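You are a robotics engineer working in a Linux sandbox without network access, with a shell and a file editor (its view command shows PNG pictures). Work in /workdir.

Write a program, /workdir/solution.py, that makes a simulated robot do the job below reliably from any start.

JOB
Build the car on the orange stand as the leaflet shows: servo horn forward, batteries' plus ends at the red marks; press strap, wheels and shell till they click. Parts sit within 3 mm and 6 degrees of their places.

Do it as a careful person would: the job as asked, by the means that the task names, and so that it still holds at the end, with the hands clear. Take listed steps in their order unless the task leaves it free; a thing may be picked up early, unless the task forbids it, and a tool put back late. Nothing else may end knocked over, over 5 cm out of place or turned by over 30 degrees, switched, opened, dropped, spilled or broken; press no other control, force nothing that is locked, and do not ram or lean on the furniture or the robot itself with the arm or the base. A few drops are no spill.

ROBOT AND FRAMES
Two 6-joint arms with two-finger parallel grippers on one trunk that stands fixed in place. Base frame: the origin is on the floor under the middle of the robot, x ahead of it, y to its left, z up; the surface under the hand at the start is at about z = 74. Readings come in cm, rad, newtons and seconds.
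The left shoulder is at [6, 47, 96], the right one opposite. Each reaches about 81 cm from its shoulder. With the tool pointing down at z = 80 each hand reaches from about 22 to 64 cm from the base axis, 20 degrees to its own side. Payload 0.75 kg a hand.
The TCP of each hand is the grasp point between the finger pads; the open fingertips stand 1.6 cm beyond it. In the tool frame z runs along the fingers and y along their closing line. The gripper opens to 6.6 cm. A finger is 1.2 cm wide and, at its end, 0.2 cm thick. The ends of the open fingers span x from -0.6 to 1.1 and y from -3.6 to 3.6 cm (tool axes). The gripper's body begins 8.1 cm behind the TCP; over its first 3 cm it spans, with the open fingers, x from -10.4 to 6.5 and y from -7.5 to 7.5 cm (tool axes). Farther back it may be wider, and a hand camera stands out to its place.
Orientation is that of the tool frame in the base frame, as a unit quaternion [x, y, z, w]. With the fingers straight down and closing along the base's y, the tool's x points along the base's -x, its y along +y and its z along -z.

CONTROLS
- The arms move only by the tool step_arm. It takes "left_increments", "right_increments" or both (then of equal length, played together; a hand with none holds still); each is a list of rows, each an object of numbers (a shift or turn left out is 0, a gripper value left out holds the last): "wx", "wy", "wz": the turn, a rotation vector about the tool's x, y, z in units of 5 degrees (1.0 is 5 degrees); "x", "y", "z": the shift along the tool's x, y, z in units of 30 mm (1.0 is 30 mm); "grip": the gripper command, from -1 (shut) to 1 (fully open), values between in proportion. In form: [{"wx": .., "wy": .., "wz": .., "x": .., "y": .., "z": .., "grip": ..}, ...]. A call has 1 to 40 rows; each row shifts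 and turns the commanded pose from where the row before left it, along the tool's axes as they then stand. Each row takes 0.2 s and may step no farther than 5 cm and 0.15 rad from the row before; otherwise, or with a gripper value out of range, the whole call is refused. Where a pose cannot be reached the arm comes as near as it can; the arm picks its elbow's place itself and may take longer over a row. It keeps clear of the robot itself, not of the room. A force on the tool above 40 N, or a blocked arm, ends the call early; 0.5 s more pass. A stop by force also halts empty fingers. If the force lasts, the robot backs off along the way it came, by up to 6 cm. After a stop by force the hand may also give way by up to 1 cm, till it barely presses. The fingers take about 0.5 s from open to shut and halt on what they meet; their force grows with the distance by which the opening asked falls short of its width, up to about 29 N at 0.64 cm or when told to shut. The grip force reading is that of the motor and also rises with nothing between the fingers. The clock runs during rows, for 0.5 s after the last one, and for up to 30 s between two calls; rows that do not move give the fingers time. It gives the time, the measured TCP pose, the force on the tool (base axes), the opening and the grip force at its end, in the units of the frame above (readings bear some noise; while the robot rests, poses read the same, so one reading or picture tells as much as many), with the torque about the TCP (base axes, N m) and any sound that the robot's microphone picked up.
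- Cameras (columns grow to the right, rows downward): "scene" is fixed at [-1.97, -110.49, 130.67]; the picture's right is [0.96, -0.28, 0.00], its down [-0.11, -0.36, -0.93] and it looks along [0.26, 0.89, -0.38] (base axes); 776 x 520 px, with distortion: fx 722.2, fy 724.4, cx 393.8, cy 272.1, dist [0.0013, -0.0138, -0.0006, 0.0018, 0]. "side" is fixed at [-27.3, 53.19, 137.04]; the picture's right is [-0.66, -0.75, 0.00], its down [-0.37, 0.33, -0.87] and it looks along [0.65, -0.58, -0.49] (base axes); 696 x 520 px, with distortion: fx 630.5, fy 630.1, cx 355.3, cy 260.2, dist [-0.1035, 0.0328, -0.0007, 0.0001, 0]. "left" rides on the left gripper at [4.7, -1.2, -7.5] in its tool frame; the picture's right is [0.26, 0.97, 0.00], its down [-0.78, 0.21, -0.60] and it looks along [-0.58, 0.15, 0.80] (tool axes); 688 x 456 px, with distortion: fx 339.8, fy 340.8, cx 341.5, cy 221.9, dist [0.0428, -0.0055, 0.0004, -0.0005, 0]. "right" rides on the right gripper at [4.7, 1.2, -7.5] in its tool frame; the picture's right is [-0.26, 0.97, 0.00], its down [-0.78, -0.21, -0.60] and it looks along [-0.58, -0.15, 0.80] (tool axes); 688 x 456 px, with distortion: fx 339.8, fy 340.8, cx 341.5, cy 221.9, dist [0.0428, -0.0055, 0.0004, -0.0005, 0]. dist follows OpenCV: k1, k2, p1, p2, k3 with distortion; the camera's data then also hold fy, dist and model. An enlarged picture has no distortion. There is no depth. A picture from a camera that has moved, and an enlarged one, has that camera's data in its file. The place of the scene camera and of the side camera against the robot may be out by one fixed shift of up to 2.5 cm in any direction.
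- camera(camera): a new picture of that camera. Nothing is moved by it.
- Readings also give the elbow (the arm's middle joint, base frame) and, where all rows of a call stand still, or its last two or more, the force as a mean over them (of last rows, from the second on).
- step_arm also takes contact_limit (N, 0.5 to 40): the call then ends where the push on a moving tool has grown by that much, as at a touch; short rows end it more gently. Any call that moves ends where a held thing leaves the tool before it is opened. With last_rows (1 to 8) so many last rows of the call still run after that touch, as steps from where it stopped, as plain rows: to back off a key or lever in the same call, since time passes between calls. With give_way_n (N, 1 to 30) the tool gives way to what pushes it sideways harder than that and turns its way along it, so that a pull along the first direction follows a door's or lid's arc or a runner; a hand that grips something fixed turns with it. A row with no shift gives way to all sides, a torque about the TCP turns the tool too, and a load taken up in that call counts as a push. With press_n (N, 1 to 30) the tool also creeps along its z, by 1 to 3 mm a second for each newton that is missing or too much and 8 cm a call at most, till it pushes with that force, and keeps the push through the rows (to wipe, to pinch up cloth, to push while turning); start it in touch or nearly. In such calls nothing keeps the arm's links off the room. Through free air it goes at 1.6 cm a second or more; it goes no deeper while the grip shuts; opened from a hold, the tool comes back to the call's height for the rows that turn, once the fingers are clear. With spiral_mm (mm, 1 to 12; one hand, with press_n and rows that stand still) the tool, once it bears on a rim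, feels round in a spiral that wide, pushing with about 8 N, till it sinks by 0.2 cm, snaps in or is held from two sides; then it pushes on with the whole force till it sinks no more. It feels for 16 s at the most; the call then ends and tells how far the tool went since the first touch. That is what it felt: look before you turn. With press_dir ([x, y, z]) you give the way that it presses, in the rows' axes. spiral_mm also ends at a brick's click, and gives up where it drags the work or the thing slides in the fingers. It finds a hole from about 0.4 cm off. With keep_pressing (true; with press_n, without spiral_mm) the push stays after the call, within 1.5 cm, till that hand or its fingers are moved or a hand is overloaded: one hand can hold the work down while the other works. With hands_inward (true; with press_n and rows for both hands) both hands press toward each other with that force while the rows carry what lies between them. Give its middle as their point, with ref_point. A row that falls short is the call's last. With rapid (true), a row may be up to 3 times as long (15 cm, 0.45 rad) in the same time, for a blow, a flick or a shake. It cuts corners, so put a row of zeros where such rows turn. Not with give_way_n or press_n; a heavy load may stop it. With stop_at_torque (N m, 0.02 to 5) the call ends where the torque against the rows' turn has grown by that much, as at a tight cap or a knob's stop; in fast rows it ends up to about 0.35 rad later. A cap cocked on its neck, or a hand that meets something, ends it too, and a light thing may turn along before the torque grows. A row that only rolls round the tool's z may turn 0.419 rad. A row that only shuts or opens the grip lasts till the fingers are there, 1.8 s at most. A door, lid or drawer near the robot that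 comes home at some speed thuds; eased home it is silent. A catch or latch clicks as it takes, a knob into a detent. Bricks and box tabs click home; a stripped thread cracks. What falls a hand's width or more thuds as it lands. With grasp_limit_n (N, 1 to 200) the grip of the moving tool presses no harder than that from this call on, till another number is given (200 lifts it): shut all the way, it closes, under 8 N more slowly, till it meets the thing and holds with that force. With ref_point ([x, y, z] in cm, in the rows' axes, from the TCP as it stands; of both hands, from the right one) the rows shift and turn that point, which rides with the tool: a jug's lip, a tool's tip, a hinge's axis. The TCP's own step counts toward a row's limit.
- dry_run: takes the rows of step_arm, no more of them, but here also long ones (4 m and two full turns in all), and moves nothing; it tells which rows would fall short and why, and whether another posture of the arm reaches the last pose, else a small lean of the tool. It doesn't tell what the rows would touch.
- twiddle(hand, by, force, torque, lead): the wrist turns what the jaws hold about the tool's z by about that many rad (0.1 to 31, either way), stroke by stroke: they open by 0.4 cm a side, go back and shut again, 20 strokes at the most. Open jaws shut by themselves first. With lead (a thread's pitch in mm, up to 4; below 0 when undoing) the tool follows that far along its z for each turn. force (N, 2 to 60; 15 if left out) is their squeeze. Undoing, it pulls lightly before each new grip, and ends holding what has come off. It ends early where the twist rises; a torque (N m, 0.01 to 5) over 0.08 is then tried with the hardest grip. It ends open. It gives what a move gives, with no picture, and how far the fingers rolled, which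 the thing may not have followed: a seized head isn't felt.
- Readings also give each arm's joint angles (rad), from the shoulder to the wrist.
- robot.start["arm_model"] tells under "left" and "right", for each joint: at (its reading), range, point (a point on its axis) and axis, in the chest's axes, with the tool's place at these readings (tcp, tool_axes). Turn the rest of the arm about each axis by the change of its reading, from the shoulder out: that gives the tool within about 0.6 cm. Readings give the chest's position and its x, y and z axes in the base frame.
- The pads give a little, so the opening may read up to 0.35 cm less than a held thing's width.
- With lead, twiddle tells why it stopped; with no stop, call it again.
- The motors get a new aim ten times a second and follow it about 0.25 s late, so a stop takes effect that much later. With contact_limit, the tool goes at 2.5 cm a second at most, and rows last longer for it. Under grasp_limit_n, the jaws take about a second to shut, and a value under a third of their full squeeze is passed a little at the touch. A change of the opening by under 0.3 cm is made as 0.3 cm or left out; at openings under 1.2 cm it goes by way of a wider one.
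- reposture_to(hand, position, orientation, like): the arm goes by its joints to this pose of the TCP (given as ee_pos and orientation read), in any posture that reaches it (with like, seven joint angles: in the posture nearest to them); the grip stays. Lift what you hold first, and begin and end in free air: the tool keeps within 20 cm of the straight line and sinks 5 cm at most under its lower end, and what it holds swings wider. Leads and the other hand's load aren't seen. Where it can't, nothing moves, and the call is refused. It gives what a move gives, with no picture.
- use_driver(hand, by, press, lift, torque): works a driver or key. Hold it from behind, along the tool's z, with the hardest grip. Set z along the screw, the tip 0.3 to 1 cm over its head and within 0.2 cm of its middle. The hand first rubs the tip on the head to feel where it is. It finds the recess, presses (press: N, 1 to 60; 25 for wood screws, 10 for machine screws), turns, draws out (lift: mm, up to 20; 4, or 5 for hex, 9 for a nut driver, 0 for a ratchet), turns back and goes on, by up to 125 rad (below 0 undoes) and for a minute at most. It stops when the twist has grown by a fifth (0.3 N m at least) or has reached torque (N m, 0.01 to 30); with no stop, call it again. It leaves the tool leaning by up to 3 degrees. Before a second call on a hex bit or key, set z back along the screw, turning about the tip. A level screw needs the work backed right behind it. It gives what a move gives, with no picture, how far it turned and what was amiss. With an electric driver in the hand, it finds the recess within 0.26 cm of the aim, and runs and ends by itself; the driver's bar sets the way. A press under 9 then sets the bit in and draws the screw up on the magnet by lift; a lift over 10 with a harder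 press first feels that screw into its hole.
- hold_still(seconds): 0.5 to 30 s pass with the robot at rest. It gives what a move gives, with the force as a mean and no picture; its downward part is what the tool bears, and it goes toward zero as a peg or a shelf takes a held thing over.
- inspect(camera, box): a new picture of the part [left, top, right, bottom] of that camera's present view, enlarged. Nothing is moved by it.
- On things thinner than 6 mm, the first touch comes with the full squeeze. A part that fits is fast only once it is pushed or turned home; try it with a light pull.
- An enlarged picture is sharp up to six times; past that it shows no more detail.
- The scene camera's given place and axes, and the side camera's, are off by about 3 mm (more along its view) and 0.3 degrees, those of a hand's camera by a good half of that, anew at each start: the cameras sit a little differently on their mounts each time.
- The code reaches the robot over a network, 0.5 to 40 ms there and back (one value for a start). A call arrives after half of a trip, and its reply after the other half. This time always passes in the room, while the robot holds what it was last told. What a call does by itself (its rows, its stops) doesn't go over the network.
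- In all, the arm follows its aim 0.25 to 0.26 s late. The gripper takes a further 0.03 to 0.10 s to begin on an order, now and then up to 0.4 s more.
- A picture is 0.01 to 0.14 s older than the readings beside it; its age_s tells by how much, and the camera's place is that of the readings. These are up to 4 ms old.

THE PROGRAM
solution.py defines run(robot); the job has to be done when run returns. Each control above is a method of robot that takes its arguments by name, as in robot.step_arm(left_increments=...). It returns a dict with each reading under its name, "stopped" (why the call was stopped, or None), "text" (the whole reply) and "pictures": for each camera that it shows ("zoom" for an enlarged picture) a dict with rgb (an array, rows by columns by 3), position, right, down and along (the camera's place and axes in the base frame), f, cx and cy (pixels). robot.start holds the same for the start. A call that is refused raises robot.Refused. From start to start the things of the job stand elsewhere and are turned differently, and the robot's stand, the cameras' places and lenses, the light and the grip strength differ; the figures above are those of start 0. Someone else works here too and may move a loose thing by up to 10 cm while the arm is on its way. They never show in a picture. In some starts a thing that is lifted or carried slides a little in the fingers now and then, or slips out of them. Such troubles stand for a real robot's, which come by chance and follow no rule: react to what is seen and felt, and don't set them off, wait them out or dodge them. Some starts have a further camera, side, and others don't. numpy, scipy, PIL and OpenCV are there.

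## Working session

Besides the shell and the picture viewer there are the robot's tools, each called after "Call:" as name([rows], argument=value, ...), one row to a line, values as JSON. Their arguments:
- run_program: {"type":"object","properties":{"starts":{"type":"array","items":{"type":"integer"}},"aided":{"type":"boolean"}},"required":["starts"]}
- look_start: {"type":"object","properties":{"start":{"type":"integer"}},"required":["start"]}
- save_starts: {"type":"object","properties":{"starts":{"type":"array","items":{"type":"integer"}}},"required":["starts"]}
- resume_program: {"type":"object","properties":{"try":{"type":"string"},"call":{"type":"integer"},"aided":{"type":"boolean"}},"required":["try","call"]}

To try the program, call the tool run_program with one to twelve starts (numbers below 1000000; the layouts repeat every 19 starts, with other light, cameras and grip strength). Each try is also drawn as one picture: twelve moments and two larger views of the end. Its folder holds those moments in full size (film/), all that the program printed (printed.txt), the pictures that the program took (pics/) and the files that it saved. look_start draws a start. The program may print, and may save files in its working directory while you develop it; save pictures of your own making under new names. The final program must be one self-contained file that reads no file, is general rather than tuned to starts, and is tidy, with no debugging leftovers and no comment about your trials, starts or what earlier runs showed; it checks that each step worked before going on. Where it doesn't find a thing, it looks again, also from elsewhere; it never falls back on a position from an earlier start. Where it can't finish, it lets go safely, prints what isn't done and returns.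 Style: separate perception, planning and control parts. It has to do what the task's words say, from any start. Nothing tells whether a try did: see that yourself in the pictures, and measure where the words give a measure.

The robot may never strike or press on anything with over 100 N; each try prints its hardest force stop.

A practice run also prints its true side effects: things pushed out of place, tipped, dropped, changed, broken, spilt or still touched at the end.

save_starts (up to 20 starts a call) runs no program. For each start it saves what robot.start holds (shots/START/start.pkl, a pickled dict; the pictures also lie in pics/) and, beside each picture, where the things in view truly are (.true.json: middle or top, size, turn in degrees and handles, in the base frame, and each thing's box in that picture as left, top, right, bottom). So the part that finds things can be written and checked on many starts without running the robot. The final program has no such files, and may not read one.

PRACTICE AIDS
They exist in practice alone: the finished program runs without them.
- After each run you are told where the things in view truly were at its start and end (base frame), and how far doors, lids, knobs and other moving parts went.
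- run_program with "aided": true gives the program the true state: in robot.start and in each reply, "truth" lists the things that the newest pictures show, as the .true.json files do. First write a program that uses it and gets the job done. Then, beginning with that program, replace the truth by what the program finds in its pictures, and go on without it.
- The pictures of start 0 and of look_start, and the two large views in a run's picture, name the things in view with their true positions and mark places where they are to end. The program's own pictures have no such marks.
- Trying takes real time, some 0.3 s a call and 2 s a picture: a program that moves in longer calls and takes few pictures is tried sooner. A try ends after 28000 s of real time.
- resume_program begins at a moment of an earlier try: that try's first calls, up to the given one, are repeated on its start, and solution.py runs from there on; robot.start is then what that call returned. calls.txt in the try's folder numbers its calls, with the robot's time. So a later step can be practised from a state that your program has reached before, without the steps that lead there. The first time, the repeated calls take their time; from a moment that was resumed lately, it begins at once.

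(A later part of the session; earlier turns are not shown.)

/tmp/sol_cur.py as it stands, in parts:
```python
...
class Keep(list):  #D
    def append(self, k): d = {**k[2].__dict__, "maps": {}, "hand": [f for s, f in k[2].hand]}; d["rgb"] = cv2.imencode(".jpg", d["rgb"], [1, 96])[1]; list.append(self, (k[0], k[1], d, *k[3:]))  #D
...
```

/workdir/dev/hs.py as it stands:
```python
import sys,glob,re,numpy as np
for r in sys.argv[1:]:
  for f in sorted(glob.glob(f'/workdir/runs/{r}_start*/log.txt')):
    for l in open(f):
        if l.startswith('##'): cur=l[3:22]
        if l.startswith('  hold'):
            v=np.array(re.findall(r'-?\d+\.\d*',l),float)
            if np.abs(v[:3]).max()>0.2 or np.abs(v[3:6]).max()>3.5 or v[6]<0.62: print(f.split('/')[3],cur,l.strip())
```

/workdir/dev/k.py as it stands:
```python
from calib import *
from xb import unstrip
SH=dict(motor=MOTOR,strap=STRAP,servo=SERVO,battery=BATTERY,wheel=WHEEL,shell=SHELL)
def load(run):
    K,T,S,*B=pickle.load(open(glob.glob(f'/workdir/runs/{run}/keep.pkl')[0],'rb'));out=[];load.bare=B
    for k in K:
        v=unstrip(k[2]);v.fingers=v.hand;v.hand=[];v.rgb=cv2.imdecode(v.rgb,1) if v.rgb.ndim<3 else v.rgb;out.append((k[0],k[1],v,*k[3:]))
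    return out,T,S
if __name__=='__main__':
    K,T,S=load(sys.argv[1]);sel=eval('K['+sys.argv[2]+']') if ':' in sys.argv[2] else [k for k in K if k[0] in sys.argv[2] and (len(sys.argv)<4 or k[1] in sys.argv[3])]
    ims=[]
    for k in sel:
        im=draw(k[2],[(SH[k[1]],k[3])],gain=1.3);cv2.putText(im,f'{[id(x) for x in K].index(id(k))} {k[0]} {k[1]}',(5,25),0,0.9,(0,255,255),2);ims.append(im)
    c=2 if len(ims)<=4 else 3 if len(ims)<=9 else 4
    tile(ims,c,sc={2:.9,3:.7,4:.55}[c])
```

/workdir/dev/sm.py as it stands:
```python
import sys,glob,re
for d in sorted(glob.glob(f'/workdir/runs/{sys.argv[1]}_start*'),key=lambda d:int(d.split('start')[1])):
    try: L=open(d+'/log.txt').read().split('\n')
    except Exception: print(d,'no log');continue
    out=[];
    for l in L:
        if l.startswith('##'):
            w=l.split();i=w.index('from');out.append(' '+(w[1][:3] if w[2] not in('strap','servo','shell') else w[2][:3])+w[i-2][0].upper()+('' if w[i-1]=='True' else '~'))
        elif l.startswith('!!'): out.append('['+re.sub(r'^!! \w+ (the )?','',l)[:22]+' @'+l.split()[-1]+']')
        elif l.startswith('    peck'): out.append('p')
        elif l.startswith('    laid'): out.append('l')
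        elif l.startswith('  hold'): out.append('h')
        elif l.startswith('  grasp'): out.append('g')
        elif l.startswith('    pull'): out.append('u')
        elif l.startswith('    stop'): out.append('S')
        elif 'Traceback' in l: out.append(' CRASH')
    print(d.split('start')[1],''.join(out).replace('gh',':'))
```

```bash
cd /workdir; python dev/sm.py 030; python dev/hs.py 030 | cut -c1-150; awk '/^##/{p=0} /^## .*wheel/{p=1} p' runs/030_start114/log.txt | cut -c1-150 | head -150
```

```text
114  motL~: motR:l strL~: strR:p serR:p batR:l batR:l batR:l batR:l froR:pp reaR:pup froLg[stopped in row 9 (left @341] froL:pS reaL:SpSphSSSShSSpSuShpSupSSp sheL~: sheR:p
116  motL~: motR:l strL~: strR:p serL~: serR:pp batR:llhllhl batR:lhllhllhll[battery does not go in @366]h batR:l batR:llhl batR:lhll froR:p reaR:pppp froL:pSup reaL:SSSShSSSSh[wheel does not go in c @690]h reaL:SpSuSShp sheL~: sheR:p
117  motR:l strL~: strR:p serR:p batR:ll batR:llhl batRg[fingers missed the bat @231] batR:l batR:l froR:p reaR:p froR:p reaRg:p sheL~: sheR:p
120  motR:l strR:p serR:p batR:l batR:l batR:l batR:l froR:pup reaR:p froR:p reaR:p sheL~: sheR:p
030_start116 motor left False fr hold [-0.1   0.05  0.03] [-0.47  6.16 -1.1 ] 0.63 0.52 0.99
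030_start116 battery in bay 3 ri hold [-0.04  0.    0.06] [-0.05 -4.69  0.09] 0.90 0.41 0.99
030_start116 battery in bay 4 ri hold [ 0.02 -0.   -0.06] [-0.01 -4.54  0.23] 0.85 0.42 0.98
## front left wheel right True from [ 27.99 -19.7   75.63] to [32.59 -8.01 80.04] cost 1.06 call 267
   see wheel [ 27.99 -19.71  75.63] yaw -179 up 1.00  0.93 0.99 1.00
   spokes 1.45 3.93
    settle [0.   0.03 0.04]
    settle [0.   0.03 0.03]
  grasp 2.38 2.48 from 4.28 [0.02 0.02 0.02]
  route 4 10 [77.5 77.4 77.4 77.4 77.4 77.5 79.4 81.3 81.3 81.3]
  hold [ 0.   -0.01  0.05] [ 0.17 -0.1   0.3 ] 0.96 0.75 0.97
  stand [-0.01  0.03 -0.07] 0.24 0.79
  room 0.07 1.01
    peck [ 0.04 -0.53 -0.07] [array([0.24, 0.15, 0.08]), array([0.14, 0.09, 0.08])]
    push [ 0.03 -0.48 -0.02] [-3.3, -9.7, 2.2] 
    peck [ 0.03 -0.47 -0.01] [array([0.14, 0.09, 0.08]), array([0.16, 0.16, 0.1 ])]
    push [-0.02 -0.11  0.05] [1.2, -0.9, -1.2] 
    press 8 [-0.   -0.08  0.06] [-4.2, -13.9, -0.4] 
    press 11 [0.01 0.04 0.04] [-5.3, -17.9, -0.2] snap
## rear left wheel right True from [ 27.99 -24.3   75.63] to [42.02 -7.98 80.02] cost 0.11 call 297
   see wheel [ 27.99 -24.29  75.62] yaw -179 up 1.00  0.95 0.98 1.00
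   spokes 1.38 3.99
    settle [0.02 0.06 0.01]
    settle [0.01 0.05 0.01]
  grasp 2.42 2.48 from 4.28 [ 0.02  0.06 -0.  ]
  route 4 17 [77.7 77.8 77.9 77.9 77.9 77.8 79.5 81.3 81.3]
  hold [ 0.01 -0.   -0.11] [ 0.15 -0.03  0.23] 0.92 0.65 1.00
  stand [ 0.01  0.02 -0.  ] -0.09 0.72
  room 0.19 0.07
    peck [ 0.04 -0.53 -0.03] [array([0.09, 0.1 , 0.12]), array([0.1 , 0.07, 0.12])]
    push [-0.   -0.41  0.02] [-7.4, -10.2, -1.5] 
    pull [ 0.   -0.82  0.17]
    peck [-0.   -0.43 -0.  ] [array([0.1 , 0.07, 0.12]), array([0.08, 0.07, 0.11])]
    push [-0.08 -0.08  0.06] [-4.8, -7.5, -2.8] 
    press 8 [ 0.   -0.06  0.09] [5.1, -3.6, 0.2] 
    press 11 [ 0.01 -0.04  0.09] [-15.9, -29.1, -2.8] 
    press 14 [-0.01  0.24  0.06] [2.6, -11.6, 0.4] snap
## front right wheel left True from [27.98  9.67 75.63] to [32.59 -1.99 80.02] cost 2.16 call 330
   see wheel [28.01  9.72 75.63] yaw 0 up 1.00  0.94 0.99 1.00
   spokes 1.47 4.21
    settle [ 0.06  0.09 -0.02]
    settle [ 0.05  0.07 -0.01]
  grasp 2.38 2.48 from 4.28 [ 0.05  0.09 -0.02]
  route 4 10 [77.7 77.7 77.7 77.7 77.7 77.8 79.6 81.4 81.4 81.4]
!! Interrupted stopped in row 9 (left hand): the held thing left the tool; the commanded pose is now the measured one call 341
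 search ['wheel'] [32.01  1.18] left True
   see wheel [32.07  1.31 75.24] yaw 3 up 1.00  0.98 0.94 1.00
## front right wheel left True from [32.07  1.31 75.24] to [32.59 -1.99 80.02] cost 1.66 call 343
   see wheel [32.06  1.26 75.24] yaw -177 up 1.00  0.99 0.97 1.00
   spokes 0.97 -4.69
    settle [ 0.09 -0.09  0.25]
    settle [-0.03 -0.02 -0.04]
    settle [-0.01 -0.   -0.04]
  grasp 2.42 2.48 from 4.28 [ 0.01 -0.05 -0.04]
  route 4 7 [77.3 77.3 77.3 77.4 79.4 81.5 81.5]
  hold [-0.05  0.01 -0.08] [ 0.01  0.14 -0.21] 0.98 0.75 0.98
  stand [ 0.02 -0.05 -0.05] -0.21 0.76
  room 0.04 1.04
    peck [ 0.06  0.53 -0.05] [array([ 0.08, -0.04,  0.08]), array([-0.  , -0.05,  0.09])]
    push [-0.01  0.16  0.02] [-2.4, 8.5, -2.2] 
    press 8 [0.01 0.09 0.02] [-8.1, 25.9, -1.7] 
    stop stopped in row 3 (left hand): the force on the tool passed its limit at 40 N (the readings are from after the stop); the commanded pose is no
## rear right wheel left True from [27.99 14.26 75.63] to [42.03 -2.01 80.  ] cost 1.58 call 369
   see wheel [27.97 14.26 75.62] yaw 0 up 1.00  0.97 0.98 1.00
   spokes 1.41 5.95
    settle [-0.04  0.05  0.02]
    settle [0.02 0.04 0.02]
  grasp 2.38 2.48 from 4.28 [-0.12  0.05  0.02]
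  route 4 17 [77.6 77.6 77.6 77.6 77.6 77.6 79.4 81.3 81.3]
  hold [-0.02  0.01  0.03] [-0.03  0.12 -0.23] 0.98 0.79 0.98
  stand [-0.03 -0.06 -0.01] -0.04 0.63
  room 0.24 1.46
    stop stopped in row 12 (left hand): the force on the tool passed its limit at 40 N (the readings are from after the stop); the commanded pose is n
    peck [ 0.04  0.64 -0.03] [array([ 0.  , -0.02,  0.01]), array([ 0.02, -0.02,  0.04])]
    push [0.   0.61 0.  ] [-8.2, 14.1, 0.9] 
    stop stopped in row 12 (left hand): the force on the tool passed its limit at 40 N (the readings are from after the stop); the commanded pose is n
    peck [-0.04  0.59 -0.02] [array([0.01, 0.  , 0.03]), array([ 0.  , -0.06,  0.08])]
    push [-0.11  0.31  0.07] [-3.3, 9.8, -2.2] 
  hold [ 0.01 -0.   -0.01] [ 0.02 -2.74  0.09] 0.97 0.79 0.98
  stand [ 0.01 -0.04 -0.02] -0.02 0.76
  room 0.21 1.85
    stop stopped in row 12 (left hand): the force on the tool passed its limit at 40 N (the readings are from after the stop); the commanded pose is n
    stop stopped in row 12 (left hand): the force on the tool passed its limit at 40 N (the readings are from after the stop); the commanded pose is n
    stop stopped in row 12 (left hand): the force on the tool passed its limit at 40 N (the readings are from after the stop); the commanded pose is n
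    stop stopped in row 12 (left hand): the force on the tool passed its limit at 40 N (the readings are from after the stop); the commanded pose is n
  hold [-0.03  0.    0.03] [ 0.06 -1.27  0.23] 0.96 0.81 0.98
  stand [ 0.   -0.02  0.01] -0.16 0.72
  room 0.25 2.28
    stop stopped in row 12 (left hand): the force on the tool passed its limit at 40 N (the readings are from after the stop); the commanded pose is n
    stop stopped in row 12 (left hand): the force on the tool passed its limit at 40 N (the readings are from after the stop); the commanded pose is n
    peck [-0.04  0.17  0.05] [array([ 0.08, -0.05,  0.13]), array([ 0.05, -0.07,  0.05])]
    push [-0.02  0.19  0.13] [-8.7, 17.2, -2.1] 
    press 8 [-0.03  0.16  0.13] [-11.8, 26.1, -2.1] 
    stop stopped in row 4 (left hand): the force on the tool passed its limit at 40 N (the readings are from after the stop); the commanded pose is no
    pull [0.04 0.99 0.14]
    stop stopped in row 12 (left hand): the force on the tool passed its limit at 40 N (the readings are from after the stop); the commanded pose is n
  hold [-0.  0.  0.] [-0.09 -0.11 -0.12] 0.96 0.75 0.98
  stand [-0.01 -0.   -0.02] 0.12 0.76
  room 0.23 2.31
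    peck [0.03 0.52 0.06] [array([ 0.05, -0.03,  0.06]), array([ 0.01, -0.05,  0.13])]
    push [-0.1   0.17  0.15] [-9.9, 19.5, -3.8] 
    stop stopped in row 3 (left hand): the force on the tool passed its limit at 40 N (the readings are from after the stop); the commanded pose is no
    pull [0.05 0.85 0.03]
    peck [0.02 0.53 0.03] [array([ 0.01, -0.05,  0.13]), array([ 0.09, -0.04,  0.05])]
    stop stopped in row 2 (left hand): the force on the tool passed its limit at 40 N (the readings are from after the stop); the commanded pose is no
    stop stopped in row 12 (left hand): the force on the tool passed its limit at 40 N (the readings are from after the stop); the commanded pose is n
    peck [-0.08  0.37  0.08] [array([0.03, 0.01, 0.05]), array([0.11, 0.04, 0.12])]
    push [-0.07  0.16  0.09] [-2.7, 9.3, -1.7] 
    press 8 [-0.01  0.13  0.11] [7.0, -0.8, 2.9] 
    press 11 [-0.05  0.02  0.09] [-8.7, 23.8, -0.9] snap
```

```bash
cd /workdir; cat dev/tr.py; python dev/tr.py 030_start114 376 420 | cut -c1-220
```

```text
from k import *
K,T,S=load(sys.argv[1]);a,b=int(sys.argv[2]),int(sys.argv[3])
Si=inverse(S)
for i in range(a,min(b,len(T))):
    side,rows,opt,r,aim,tool=T[i]
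    L=Si@tool
    rd=pose(r[side+'_ee_pos'],Rotation.from_quat(r[side+'_orientation']).as_matrix())
    print(i,side[0],len(rows),'t%.0f'%r['t'],L[:3,3].round(2),'z',L[:3,2].round(2),'aim-rd',(difference(aim,rd)/np.r_[1,1,1,DEG,DEG,DEG]).round(1),'F',r[side+'_force'],r[side+'_grip_width'],opt or '',r.get('heard',''),(r['stopped'] or '')[:0])
376 l 1 t918 [-9.17 19.06 -3.8 ] z [-0.01 -0.14 -0.99] aim-rd [ 0.4 -0.4  0.9 -1.  -0.9  0. ] F [-1.0, 0.7, -0.3] 2.38   
377 l 8 t920 [-9.14 19.07 -1.6 ] z [-0.   -0.14 -0.99] aim-rd [ 0.3 -0.4  0.9 -1.3 -0.8  0.1] F [2.0, -3.9, -1.5] 2.38   
378 l 23 t925 [4.89 4.04 2.47] z [ 0.25 -0.13 -0.96] aim-rd [ 0.3 -0.4  1.7 -1.8 -1.4  0.2] F [-6.8, 8.8, -1.2] 2.38   
379 l 8 t927 [5.01 4.1  0.7 ] z [ 0.26 -0.13 -0.96] aim-rd [ 0.3 -0.5  1.9 -1.9 -1.2 -0.2] F [1.8, -1.4, -0.5] 2.38   
380 l 4 t929 [4.78 4.79 0.63] z [ 0.26 -0.13 -0.96] aim-rd [ 0.6 -0.5  3.1 -2.8 -1.7 -0.2] F [16.2, -22.0, -4.4] 2.38   
381 l 9 t932 [4.86 3.65 0.59] z [ 0.26 -0.13 -0.96] aim-rd [ 0.1 -0.5  0.9 -1.2 -0.7 -0.3] F [-11.8, 16.8, 1.3] 2.38   
382 l 5 t933 [4.84 4.77 0.57] z [ 0.26 -0.13 -0.96] aim-rd [ 0.6 -0.4  3.1 -2.5 -2.   0.2] F [15.0, -22.3, -3.0] 2.38   
383 l 9 t935 [4.85 3.69 0.6 ] z [ 0.26 -0.13 -0.96] aim-rd [ 0.1 -0.5  0.9 -1.  -0.6 -0.2] F [-15.6, 22.0, 1.8] 2.38   
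384 l 5 t937 [4.79 4.72 0.58] z [ 0.26 -0.13 -0.96] aim-rd [ 0.6 -0.4  3.1 -2.4 -1.8  0.2] F [16.7, -22.0, -4.0] 2.38   
385 l 12 t940 [4.89 3.44 0.54] z [ 0.26 -0.11 -0.96] aim-rd [ 0.1 -1.   1.  -2.  -1.  -0.1] F [9.6, -12.4, 4.5] 2.38   
386 l 1 t941 [4.85 3.61 0.5 ] z [ 0.25 -0.11 -0.96] aim-rd [ 0.4 -0.5  2.1 -1.9 -1.3 -0.1] F [-4.7, 6.1, -3.0] 2.38   
387 l 5 t943 [4.79 4.75 0.62] z [ 0.26 -0.13 -0.96] aim-rd [ 0.6 -0.5  3.1 -2.5 -1.7 -0.1] F [16.0, -23.5, -4.7] 2.38   
388 l 9 t945 [4.83 3.68 0.57] z [ 0.26 -0.13 -0.96] aim-rd [ 0.2 -0.5  0.9 -0.9 -0.7 -0.2] F [-15.8, 22.5, 0.7] 2.38   
389 l 5 t947 [4.85 4.8  0.68] z [ 0.26 -0.13 -0.96] aim-rd [ 0.6 -0.5  3.  -2.6 -1.9  0.2] F [14.0, -21.1, -4.5] 2.38   
390 l 12 t950 [4.89 3.4  0.57] z [ 0.25 -0.12 -0.96] aim-rd [ 0.1 -1.   1.  -1.7 -1.2 -0.4] F [-21.9, 30.9, 4.6] 2.38   
391 l 5 t951 [4.85 3.37 0.6 ] z [ 0.25 -0.12 -0.96] aim-rd [-0.1 -1.4  2.5 -3.2 -1.7 -0.6] F [-8.2, 14.1, 0.9] 2.38   
392 l 1 t952 [4.82 3.43 0.76] z [ 0.24 -0.11 -0.96] aim-rd [ 0.4 -0.5  1.9 -2.  -1.5 -0.1] F [2.2, -3.8, -1.3] 2.38   
393 l 5 t954 [4.87 4.77 0.62] z [ 0.25 -0.13 -0.96] aim-rd [ 0.6 -0.5  3.1 -2.7 -2.   0. ] F [17.0, -23.1, -4.5] 2.38   
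394 l 9 t956 [4.84 3.65 0.58] z [ 0.25 -0.14 -0.96] aim-rd [ 0.2 -0.5  0.9 -0.9 -0.9 -0.1] F [-14.6, 22.0, 1.3] 2.38   
395 l 5 t958 [4.96 4.73 0.65] z [ 0.25 -0.14 -0.96] aim-rd [ 0.5 -0.4  3.1 -2.4 -2.1  0.1] F [16.5, -22.9, -4.1] 2.38   
396 l 12 t960 [4.98 3.54 0.45] z [ 0.25 -0.11 -0.96] aim-rd [ 0.1 -1.1  1.1 -2.  -1.2 -0.2] F [10.6, -14.5, 1.2] 2.38   
397 l 1 t962 [4.97 3.57 0.45] z [ 0.25 -0.11 -0.96] aim-rd [ 0.4 -0.5  2.1 -1.7 -1.3 -0. ] F [-6.2, 7.7, -1.4] 2.38   
398 l 5 t963 [4.75 4.73 0.62] z [ 0.26 -0.13 -0.96] aim-rd [ 0.7 -0.4  3.1 -2.7 -2.   0.1] F [16.7, -23.0, -3.7] 2.38   
399 l 8 t966 [4.86 3.72 0.54] z [ 0.25 -0.13 -0.96] aim-rd [ 0.1 -0.5  1.  -0.8 -0.9 -0.2] F [-15.8, 22.3, 0.9] 2.38   
400 l 5 t967 [4.76 4.83 0.61] z [ 0.25 -0.13 -0.96] aim-rd [ 0.6 -0.5  3.1 -2.6 -2.   0.3] F [15.4, -22.6, -4.2] 2.38   
401 l 13 t970 [4.81 3.36 0.58] z [ 0.25 -0.12 -0.96] aim-rd [ 0.1 -1.   1.  -1.7 -0.9 -0.3] F [-20.2, 29.6, 3.8] 2.38   
402 l 5 t972 [4.74 3.07 0.67] z [ 0.25 -0.13 -0.96] aim-rd [-0.  -1.2  2.5 -2.8 -1.5 -0.4] F [-3.3, 9.8, -2.2] 2.38   
403 l 1 t972 [4.77 3.08 0.63] z [ 0.25 -0.13 -0.96] aim-rd [ 0.3 -0.5  2.1 -1.7 -1.2 -0. ] F [-0.4, -1.7, -2.0] 2.38   
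404 l 5 t974 [4.79 4.7  0.64] z [ 0.25 -0.13 -0.96] aim-rd [ 0.6 -0.4  3.1 -2.5 -1.9 -0.1] F [15.2, -21.4, -3.8] 2.38   
405 l 7 t976 [4.87 4.05 0.57] z [ 0.25 -0.13 -0.96] aim-rd [ 0.1 -0.5  1.  -1.1 -0.7 -0.1] F [-15.3, 20.9, 1.2] 2.38   
406 l 7 t978 [4.8  4.12 0.59] z [ 0.25 -0.13 -0.96] aim-rd [ 0.4 -0.6  2.  -1.8 -1.4  0.2] F [-9.3, 11.4, -2.0] 2.38   
407 l 4 t980 [4.91 4.77 0.53] z [ 0.26 -0.09 -0.96] aim-rd [ 0.2 -0.5  0.9 -0.8 -0.8 -0.1] F [-15.5, 22.0, 1.0] 2.38   
408 l 9 t982 [4.87 3.73 0.45] z [ 0.26 -0.09 -0.96] aim-rd [ 0.1 -0.5  1.  -0.9 -0.8 -0.3] F [-16.1, 23.6, 1.9] 2.38   
409 l 5 t984 [4.83 4.74 0.64] z [ 0.26 -0.09 -0.96] aim-rd [ 0.6 -0.5  3.1 -2.5 -1.7  0.2] F [17.0, -23.6, -4.1] 2.38   
410 l 9 t986 [4.85 3.61 0.56] z [ 0.26 -0.08 -0.96] aim-rd [ 0.2 -0.5  1.  -1.  -0.6 -0.2] F [-15.3, 22.3, 1.1] 2.38   
411 l 5 t987 [4.94 4.7  0.73] z [ 0.26 -0.09 -0.96] aim-rd [ 0.5 -0.4  3.1 -2.4 -2.   0.1] F [16.7, -25.0, -4.3] 2.38   
412 l 12 t990 [4.92 3.37 0.59] z [ 0.25 -0.07 -0.96] aim-rd [ 0.1 -1.   1.  -1.6 -1.1 -0.6] F [13.1, -19.1, 3.9] 2.38   
413 l 1 t992 [4.91 3.42 0.65] z [ 0.25 -0.07 -0.97] aim-rd [ 0.3 -0.5  2.1 -1.7 -1.3 -0. ] F [3.5, -4.2, -0.5] 2.38   
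414 l 5 t993 [4.82 4.79 0.65] z [ 0.26 -0.09 -0.96] aim-rd [ 0.6 -0.5  3.1 -2.3 -1.9  0.2] F [17.1, -23.6, -3.6] 2.38   
415 l 9 t996 [4.85 3.63 0.55] z [ 0.25 -0.09 -0.96] aim-rd [ 0.2 -0.5  1.  -0.8 -0.7 -0.2] F [-16.2, 23.8, 1.1] 2.38   
416 l 5 t997 [4.91 4.78 0.57] z [ 0.25 -0.09 -0.96] aim-rd [ 0.6 -0.5  3.1 -2.5 -2.   0.2] F [16.8, -24.7, -4.0] 2.38   
417 l 12 t1000 [4.96 3.41 0.56] z [ 0.25 -0.07 -0.97] aim-rd [ 0.1 -1.   1.  -1.8 -1.1 -0.6] F [9.4, -12.0, 3.4] 2.38   
418 l 1 t1002 [4.89 3.53 0.54] z [ 0.25 -0.07 -0.97] aim-rd [ 0.4 -0.5  2.1 -1.8 -1.2  0.1] F [-5.4, 7.1, -2.6] 2.38   
419 l 5 t1003 [4.84 4.79 0.7 ] z [ 0.25 -0.09 -0.96] aim-rd [ 0.6 -0.5  3.1 -2.5 -1.9  0.1] F [17.4, -23.9, -3.6] 2.38   
```

```bash
cd /workdir; awk '/^##/{p=0} /^## .*right wheel/{p=1} p' runs/030_start116/log.txt | sed 's/(left hand): the force on the tool passed.*//' | cut -c1-150 | head -150
```

```text
## front right wheel left True from [39.97  9.69 75.63] to [44.59 -2.03 80.01] cost 2.67 call 590
   see wheel [39.95  9.77 75.61] yaw 0 up 1.00  0.98 0.98 1.00
   spokes 1.43 5.69
    settle [ 0.1  -0.09 -0.07]
    settle [ 0.05 -0.08 -0.1 ]
  grasp 2.40 2.48 from 4.28 [ 0.04 -0.07 -0.11]
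  route 4 10 [79.9 79.8 79.8 79.8 79.8 79.8 79.9 81.5 81.5 81.5]
  hold [-0.05  0.02 -0.03] [-0.14  0.51 -0.42] 0.99 0.56 0.98
  stand [ 0.02  0.01 -0.03] -0.37 0.81
  room 0.23 1.38
    peck [-0.02  0.15 -0.03] [array([ 0.07, -0.04,  0.04]), array([ 0.01, -0.08,  0.06])]
    push [0.   0.09 0.04] [4.2, -0.6, -0.4] 
    press 8 [-0.01  0.09  0.06] [-16.7, 32.9, -5.9] 
    stop stopped in row 2 
    pull [-0.07  0.88  0.  ]
    peck [0.03 0.12 0.02] [array([ 0.01, -0.08,  0.06]), array([ 0.1 , -0.05, -0.  ])]
    push [0.03 0.09 0.02] [5.7, -3.0, -1.2] 
    press 8 [0.   0.08 0.06] [-17.1, 33.0, -4.8] 
    press 11 [0.02 0.05 0.06] [-4.1, 17.9, -0.8] 
    press 14 [-0.03 -0.16  0.03] [0.4, 12.7, -0.5] snap
## rear right wheel left True from [39.97 14.29 75.63] to [54.03 -2.04 80.01] cost 5.63 call 626
   see wheel [39.98 14.33 75.63] yaw 0 up 1.00  0.95 0.98 1.00
    settle [-0.09  0.12  0.09]
    settle [-0.07  0.03 -0.05]
    settle [-0.07  0.02 -0.05]
  grasp 2.40 2.48 from 4.28 [-0.09 -0.   -0.06]
  route 4 16 [79.9 79.8 79.8 79.7 79.8 79.8 81.3 81.3]
  hold [-0.04  0.01 -0.09] [ 0.1   0.85 -0.11] 0.92 0.77 1.00
  stand [0.   0.06 0.01] -0.00 0.94
  room 0.12 5.67
    stop stopped in row 12 
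    stop stopped in row 12 
    stop stopped in row 12 
    stop stopped in row 12 
  hold [-0.01  0.    0.01] [0.19 1.63 0.16] 0.93 0.77 1.00
  stand [ 0.    0.05 -0.01] -0.08 0.94
  room 0.10 6.75
    stop stopped in row 12 
    stop stopped in row 12 
    stop stopped in row 12 
    stop stopped in row 12 
  hold [ 0. -0. -0.] [ 0.1   0.54 -0.  ] 0.92 0.75 1.00
  stand [-0.01  0.01  0.01] -0.06 0.91
  room 0.11 inf
!! Setback the wheel does not go in call 690
  route 2 15 [81.6 81.2 80.9 80.5 80.2 79.8 79.5 79.3 79.  78.7 78.5 78.3 78.  77.8 77.7]
  hold [-0. -0.  0.] [0.11 0.1  0.09] 0.92 0.98 0.99
    settle [0.  0.1 0. ]
    settle [-0.03  0.09  0.01]
## rear right wheel left True from [39.98 14.33 75.63] to [54.03 -1.98 80.02] cost 5.62 call 700
   see wheel [39.92 14.37 75.62] yaw 0 up 1.00  0.94 0.97 1.00
    settle [-0.16  0.07  0.05]
    settle [-0.01 -0.    0.03]
    settle [ 0.   -0.    0.02]
  grasp 2.40 2.48 from 4.28 [ 0.07 -0.   -0.  ]
  route 4 16 [79.8 79.7 79.7 79.6 79.7 79.7 81.3 81.3]
  hold [ 0.09  0.01 -0.07] [ 0.14  0.27 -0.35] 0.93 0.76 1.00
  stand [0.   0.01 0.02] 0.07 0.94
  room 0.10 5.39
    stop stopped in row 12 
    peck [-0.06  0.18  0.02] [array([-0.02, -0.04, -0.06]), array([-0.02, -0.01, -0.05])]
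    push [-0.06  0.13  0.07] [-14.5, 20.8, -2.3] 
    press 8 [-0.04  0.09  0.06] [10.9, -4.9, -0.5] 
    stop stopped in row 3 
    pull [-0.13  0.84  0.13]
    stop stopped in row 13 
    stop stopped in row 13 
  hold [-0.   -0.    0.01] [ 0.07 -0.01  0.07] 0.94 0.75 1.00
  stand [0.01 0.   0.  ] -0.08 0.94
  room 0.10 5.37
    peck [-0.05  0.14 -0.01] [array([ 0.01, -0.01, -0.02]), array([-0.02, -0.14,  0.05])]
    push [-0.06  0.1   0.04] [-14.3, 20.0, -3.2] 
    press 8 [-0.04  0.1   0.05] [-6.7, 16.2, -0.9] 
    press 11 [-0.04  0.01  0.04] [4.1, 6.6, -0.5] snap
```

```bash
cd /workdir; cat > dev/ws.py <<'EOF'
import sys,glob,re,numpy as np
np.set_printoptions(precision=3,suppress=True)
rows=[]
for r in sys.argv[2:]:
  for f in sorted(glob.glob(f'/workdir/runs/{r}_start*/log.txt')):
    cur=''
    for l in open(f):
        if l.startswith('##'): cur=l
        if sys.argv[1] in cur[:24] and l.startswith(('    peck','    push')):
            v=np.array(re.findall(r'-?\d+\.\d*',l)[:3],float)
            arm='L' if ' left True' in cur else 'R'
            key=arm+(' right' if 'right wheel' in cur else ' left' if 'left wheel' in cur else '')
            if 'peck' in l: pk=v
            else: rows.append((key,pk,v))
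ax=1 if sys.argv[1]=='wheel' else 2
o=[0,2] if ax==1 else [0,1]
m=dict(wheel=0.3,strap=0.4,servo=0.2,shell=0.6)[sys.argv[1]]
for key in sorted({r[0] for r in rows}):
    R=[r for r in rows if r[0]==key];P=np.array([r[1] for r in R]);Q=np.array([r[2] for r in R])
    a=abs(P[:,ax])<m;b=~a&(abs(Q[:,ax])<m);c=~a&~b
    for nm,s in (('direct',a),('by push',b),('stuck',c)):
        if s.any(): print(key,nm,s.sum(),'peck',P[s][:,o].mean(0),P[s][:,o].std(0),'gap',abs(P[s][:,ax]).mean().round(2),'push',Q[s][:,o].mean(0),Q[s][:,o].std(0),abs(Q[s][:,ax]).mean().round(2))
EOF
for k in wheel strap servo shell; do echo $k; python dev/ws.py $k 025 026 027 028 029 030; done
```

```text
wheel
L right direct 15 peck [-0.029  0.015] [0.036 0.026] gap 0.16 push [-0.012  0.046] [0.037 0.044] 0.11
L right by push 7 peck [0.041 0.011] [0.06  0.044] gap 0.51 push [-0.054  0.087] [0.033 0.039] 0.17
L right stuck 4 peck [ 0.015 -0.013] [0.033 0.015] gap 0.55 push [-0.015  0.03 ] [0.056 0.025] 0.46
R left direct 16 peck [-0.017  0.018] [0.029 0.021] gap 0.18 push [-0.003  0.031] [0.027 0.023] 0.08
R left by push 24 peck [ 0.028 -0.011] [0.034 0.031] gap 0.46 push [-0.029  0.042] [0.029 0.039] 0.12
R left stuck 18 peck [ 0.089 -0.073] [0.064 0.032] gap 0.54 push [ 0.088 -0.056] [0.087 0.053] 0.5
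R right direct 13 peck [-0.011  0.048] [0.021 0.027] gap 0.16 push [-0.035  0.026] [0.027 0.032] 0.05
R right by push 6 peck [-0.068  0.067] [0.038 0.019] gap 0.41 push [0.    0.045] [0.033 0.022] 0.09
R right stuck 1 peck [-0.19  0.1 ] [0. 0.] gap 0.52 push [-0.12  0.13] [0. 0.] 0.46
strap
L direct 3 peck [ 0.017 -0.04 ] [0.029 0.024] gap 0.27 push [ 0.01  -0.013] [0.028 0.042] 0.16
R direct 15 peck [0.017 0.01 ] [0.03 0.03] gap 0.18 push [ 0.002 -0.013] [0.039 0.028] 0.09
servo
L direct 4 peck [0.02 0.01] [0.019 0.025] gap 0.06 push [0.022 0.033] [0.019 0.013] 0.09
L by push 1 peck [-0.05 -0.02] [0. 0.] gap 0.24 push [-0.06  0.02] [0. 0.] 0.04
L stuck 2 peck [ 0.1   -0.115] [0.09  0.035] gap 0.4 push [ 0.095 -0.11 ] [0.095 0.03 ] 0.4
R direct 12 peck [ 0.008 -0.006] [0.034 0.028] gap 0.07 push [-0.007 -0.026] [0.04  0.022] 0.08
R by push 1 peck [0.12 0.06] [0. 0.] gap 0.4 push [ 0.03 -0.01] [0. 0.] 0.04
R stuck 4 peck [0.172 0.07 ] [0.033 0.041] gap 0.48 push [0.175 0.068] [0.03 0.04] 0.47
shell
L direct 2 peck [-0.02  0.03] [0.   0.04] gap 0.23 push [-0.05   0.025] [0.04  0.015] 0.1
R direct 13 peck [0.    0.015] [0.033 0.036] gap 0.26 push [-0.025 -0.007] [0.046 0.033] 0.14
```

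```bash
cd /workdir; awk '/^##/{p=0} /^## battery/{p=1} p' runs/030_start116/log.txt | grep -v "settle\|route\|stand\|see " | cut -c1-170 | head -110;  awk '/^##/{p=0} /^## battery in bay 2/{p=1} p' runs/030_start117/log.txt | head -14| cut -c1-170
```

```text
## battery in bay 1 right True from [ 54.07 -32.15  74.92] to [48.03 -7.09 80.29] cost 0.63 call 175
  grasp 0.90 1.04 from 2.84 [ 0.06 -0.02 -0.01]
  hold [-0.01  0.01  0.08] [-0.02 -0.15 -0.81] 0.82 0.27 0.97
  room 0.51 0.35
    heel 3 [0.27 0.06 0.34]
    heel 5 [0.28 0.11 0.37]
    laid 0.26 0.08 0.41
    heel 3 [0.26 0.08 0.23]
    heel 5 [0.33 0.18 0.33]
    laid 0.32 0.27 0.60
  hold [ 0.02 -0.01  0.02] [0.03 1.42 0.34] 0.83 0.21 0.97
  room 0.54 0.32
    heel 3 [ 0.29 -0.02  0.31]
    heel 5 [0.32 0.02 0.36]
    laid 0.27 0.01 0.38
    heel 3 [ 0.3  -0.06  0.45]
    heel 5 [0.34 0.03 0.53]
    laid 0.35 0.09 0.69
  hold [ 0.02  0.   -0.  ] [0.01 1.16 0.24] 0.83 0.20 0.97
  room 0.53 0.32
    heel 3 [0.24 0.08 0.22]
    heel 5 [0.25 0.1  0.25]
    laid 0.23 0.07 0.26
  seated battery in bay 1 [-0.06 -0.06 -0.02] 0.11 0.91 0.47 1.00 [(-7.1, 79.8, 90)]
## battery in bay 3 right True from [ 54.07 -27.98  74.92] to [48.06 -4.33 80.27] cost 1.87 call 243
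  grasp 0.90 1.04 from 1.34 [-0.03  0.08  0.03]
  hold [-0.01  0.01 -0.15] [-0.08 -0.11  0.47] 0.87 0.37 0.99
  room 0.27 1.08
    heel 3 [ 0.3  -0.16  0.18]
    heel 5 [ 0.37 -0.05  0.37]
    laid 0.34 -0.07 0.39
  hold [-0.01 -0.    0.02] [-0.05 -0.37  0.04] 0.88 0.36 0.99
  room 0.28 1.01
    heel 3 [ 0.3  -0.09  0.36]
    heel 5 [ 0.92 -0.12  0.99]
    laid 0.93 0.02 1.32
    heel 3 [ 0.28 -0.04  0.25]
    heel 5 [0.45 0.12 0.76]
    laid 0.54 0.15 1.10
  hold [-0.04  0.    0.06] [-0.05 -4.69  0.09] 0.90 0.41 0.99
  room 0.28 0.53
    heel 3 [ 0.26 -0.08  0.12]
    heel 5 [0.43 0.11 0.68]
    laid 0.47 0.24 0.94
    heel 3 [0.37 0.06 0.6 ]
    heel 5 [0.97 0.05 1.25]
    laid 1.05 0.12 1.61
  hold [-0.02  0.    0.  ] [-0.02 -1.01 -0.03] 0.90 0.30 0.99
  room 0.24 0.56
    heel 3 [ 0.27 -0.22  0.25]
    heel 5 [ 0.4  -0.1   0.65]
    laid 0.50 -0.11 0.85
    heel 3 [ 0.32 -0.14  0.28]
    heel 5 [ 0.38 -0.01  0.64]
    laid 0.37 -0.02 0.65
!! Setback the battery does not go in call 366
  hold [-0.02  0.   -0.01] [ 0.   -1.22 -0.35] 0.79 0.17 1.00
## battery in bay 3 right True from [ 54.12 -28.03  75.17] to [48.02 -4.35 80.29] cost 2.19 call 377
  grasp 0.90 1.04 from 1.34 [ 0.03  0.05 -0.07]
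  hold [ 0.01  0.01 -0.02] [-0.02  1.44 -0.32] 0.90 0.29 0.98
  room 0.50 0.55
    heel 3 [ 0.25 -0.11  0.2 ]
    heel 5 [ 0.29 -0.07  0.24]
    laid 0.25 -0.06 0.09
  seated battery in bay 3 [-0.03  0.03  0.01] 0.05 0.92 0.53 1.00 [(-4.3, 79.8, 90), (-7.1, 79.8, 90)]
  seated battery in bay 1 [-0.07 -0.06  0.04] 0.13 0.94 0.57 0.99 [(-4.3, 79.8, 90), (-7.1, 79.8, 90)]
## battery in bay 2 right True from [ 54.07 -19.6   74.92] to [48.44 -5.72 80.28] cost 1.48 call 403
  grasp 0.90 1.04 from 2.84 [0.1  0.1  0.01]
  hold [-0.   -0.01 -0.04] [ 0.04 -0.22  0.55] 0.79 0.51 0.90
  room 0.32 0.75
    heel 3 [ 0.23 -0.03 -0.22]
    heel 5 [ 0.24  0.   -0.22]
    laid 0.21 0.01 -0.23
    heel 3 [0.24 0.02 0.02]
    heel 5 [0.28 0.06 0.04]
    laid 0.21 -0.00 0.34
  hold [ 0.03  0.   -0.07] [ 0.03 -1.47  0.06] 0.81 0.26 0.99
  room 0.28 0.85
    heel 3 [ 0.22  0.05 -0.12]
    heel 5 [ 0.24  0.06 -0.13]
    laid 0.21 0.09 -0.12
  seated battery in bay 2 [-0.01 -0.04  0.02] 0.09 0.91 0.49 1.00 [(-5.7, 79.8, 90), (-4.3, 79.8, 90), (-7.1, 79.8, 90)]
  seated battery in bay 3 [-0.03  0.02  0.02] 0.07 0.92 0.53 1.00 [(-5.7, 79.8, 90), (-4.3, 79.8, 90), (-7.1, 79.8, 90)]
  seated battery in bay 1 [-0.07 -0.05  0.05] 0.13 0.92 0.52 1.00 [(-5.7, 79.8, 90), (-4.3, 79.8, 90), (-7.1, 79.8, 90)]
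## battery in bay 4 right True from [ 54.07 -23.81  74.92] to [48.43 -2.98 80.28] cost 3.59 call 456
  grasp 0.90 1.04 from 2.84 [ 0.06 -0.01 -0.03]
  hold [-0.03  0.02  0.04] [-0.09  0.08 -0.65] 0.85 0.53 0.97
  room 0.39 2.72
    heel 3 [ 0.21  0.04 -0.21]
    heel 5 [ 0.25  0.09 -0.4 ]
    laid 0.22 0.10 -0.39
  hold [ 0.02 -0.   -0.06] [-0.01 -4.54  0.23] 0.85 0.42 0.98
  room 0.38 1.69
    heel 3 [ 0.23 -0.02 -0.15]
    heel 5 [ 0.24 -0.02 -0.15]
    laid 0.23 -0.01 -0.14
    heel 3 [ 0.22 -0.03 -0.08]
    heel 5 [ 0.23 -0.02 -0.08]
    laid 0.26 -0.01 0.06
  seated battery in bay 4 [ 0.07 -0.01 -0.01] 0.13 0.90 0.47 1.00 [(-5.7, 79.8, 90), (-2.9, 79.8, 90), (-4.3, 79.8, 90), (-7.1, 79.8, 90)]
  seated battery in bay 3 [-0.04  0.04  0.03] 0.11 0.91 0.41 1.00 [(-5.7, 79.8, 90), (-2.9, 79.8, 90), (-4.3, 79.8, 90), (-7.1, 79.8, 90)]
  seated battery in bay 1 [-0.07 -0.02  0.04] 0.12 0.94 0.57 0.99 [(-5.7, 79.8, 90), (-2.9, 79.8, 90), (-4.3, 79.8, 90), (-7.1, 79.8, 90)]
  seated battery in bay 2 [-0.01 -0.02  0.05] 0.12 0.96 0.68 0.98 [(-5.7, 79.8, 90), (-2.9, 79.8, 90), (-4.3, 79.8, 90), (-7.1, 79.8, 90)]
## battery in bay 2 right True from [ 44.08 -25.62  74.92] to [ 38.42 -11.7   80.3 ] cost 1.39 call 222
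   see battery [ 44.1  -25.66  74.92] yaw 0 up 1.00  0.94 0.70 1.00
    settle [ 0.04 -0.02 -0.07]
    settle [ 0.04 -0.02 -0.08]
  grasp 0.00 1.04 from 2.84 [ 0.19 -0.06 -0.49]
!! Setback the fingers missed the battery call 231
## battery in bay 2 right True from [ 44.08 -29.79  74.92] to [ 38.42 -11.7   80.3 ] cost 1.39 call 232
   see battery [ 44.1  -29.85  74.92] yaw 0 up 1.00  0.93 0.61 1.00
    settle [-0.01 -0.02 -0.02]
    settle [ 0.01  0.01 -0.02]
  grasp 0.90 1.04 from 2.84 [ 0.01  0.   -0.03]
  route 4 15 [77.2 77.1 77.1 77.1 77.1 77.1 77.1 77.2 77.2 79.2 81.3 83.4 83.4 83.4 83.4]
  hold [-0.01 -0.01 -0.02] [-0.04 -0.45  0.5 ] 0.68 0.52 0.82
  stand [-0.01 -0.01  0.01] 0.15 0.88
```

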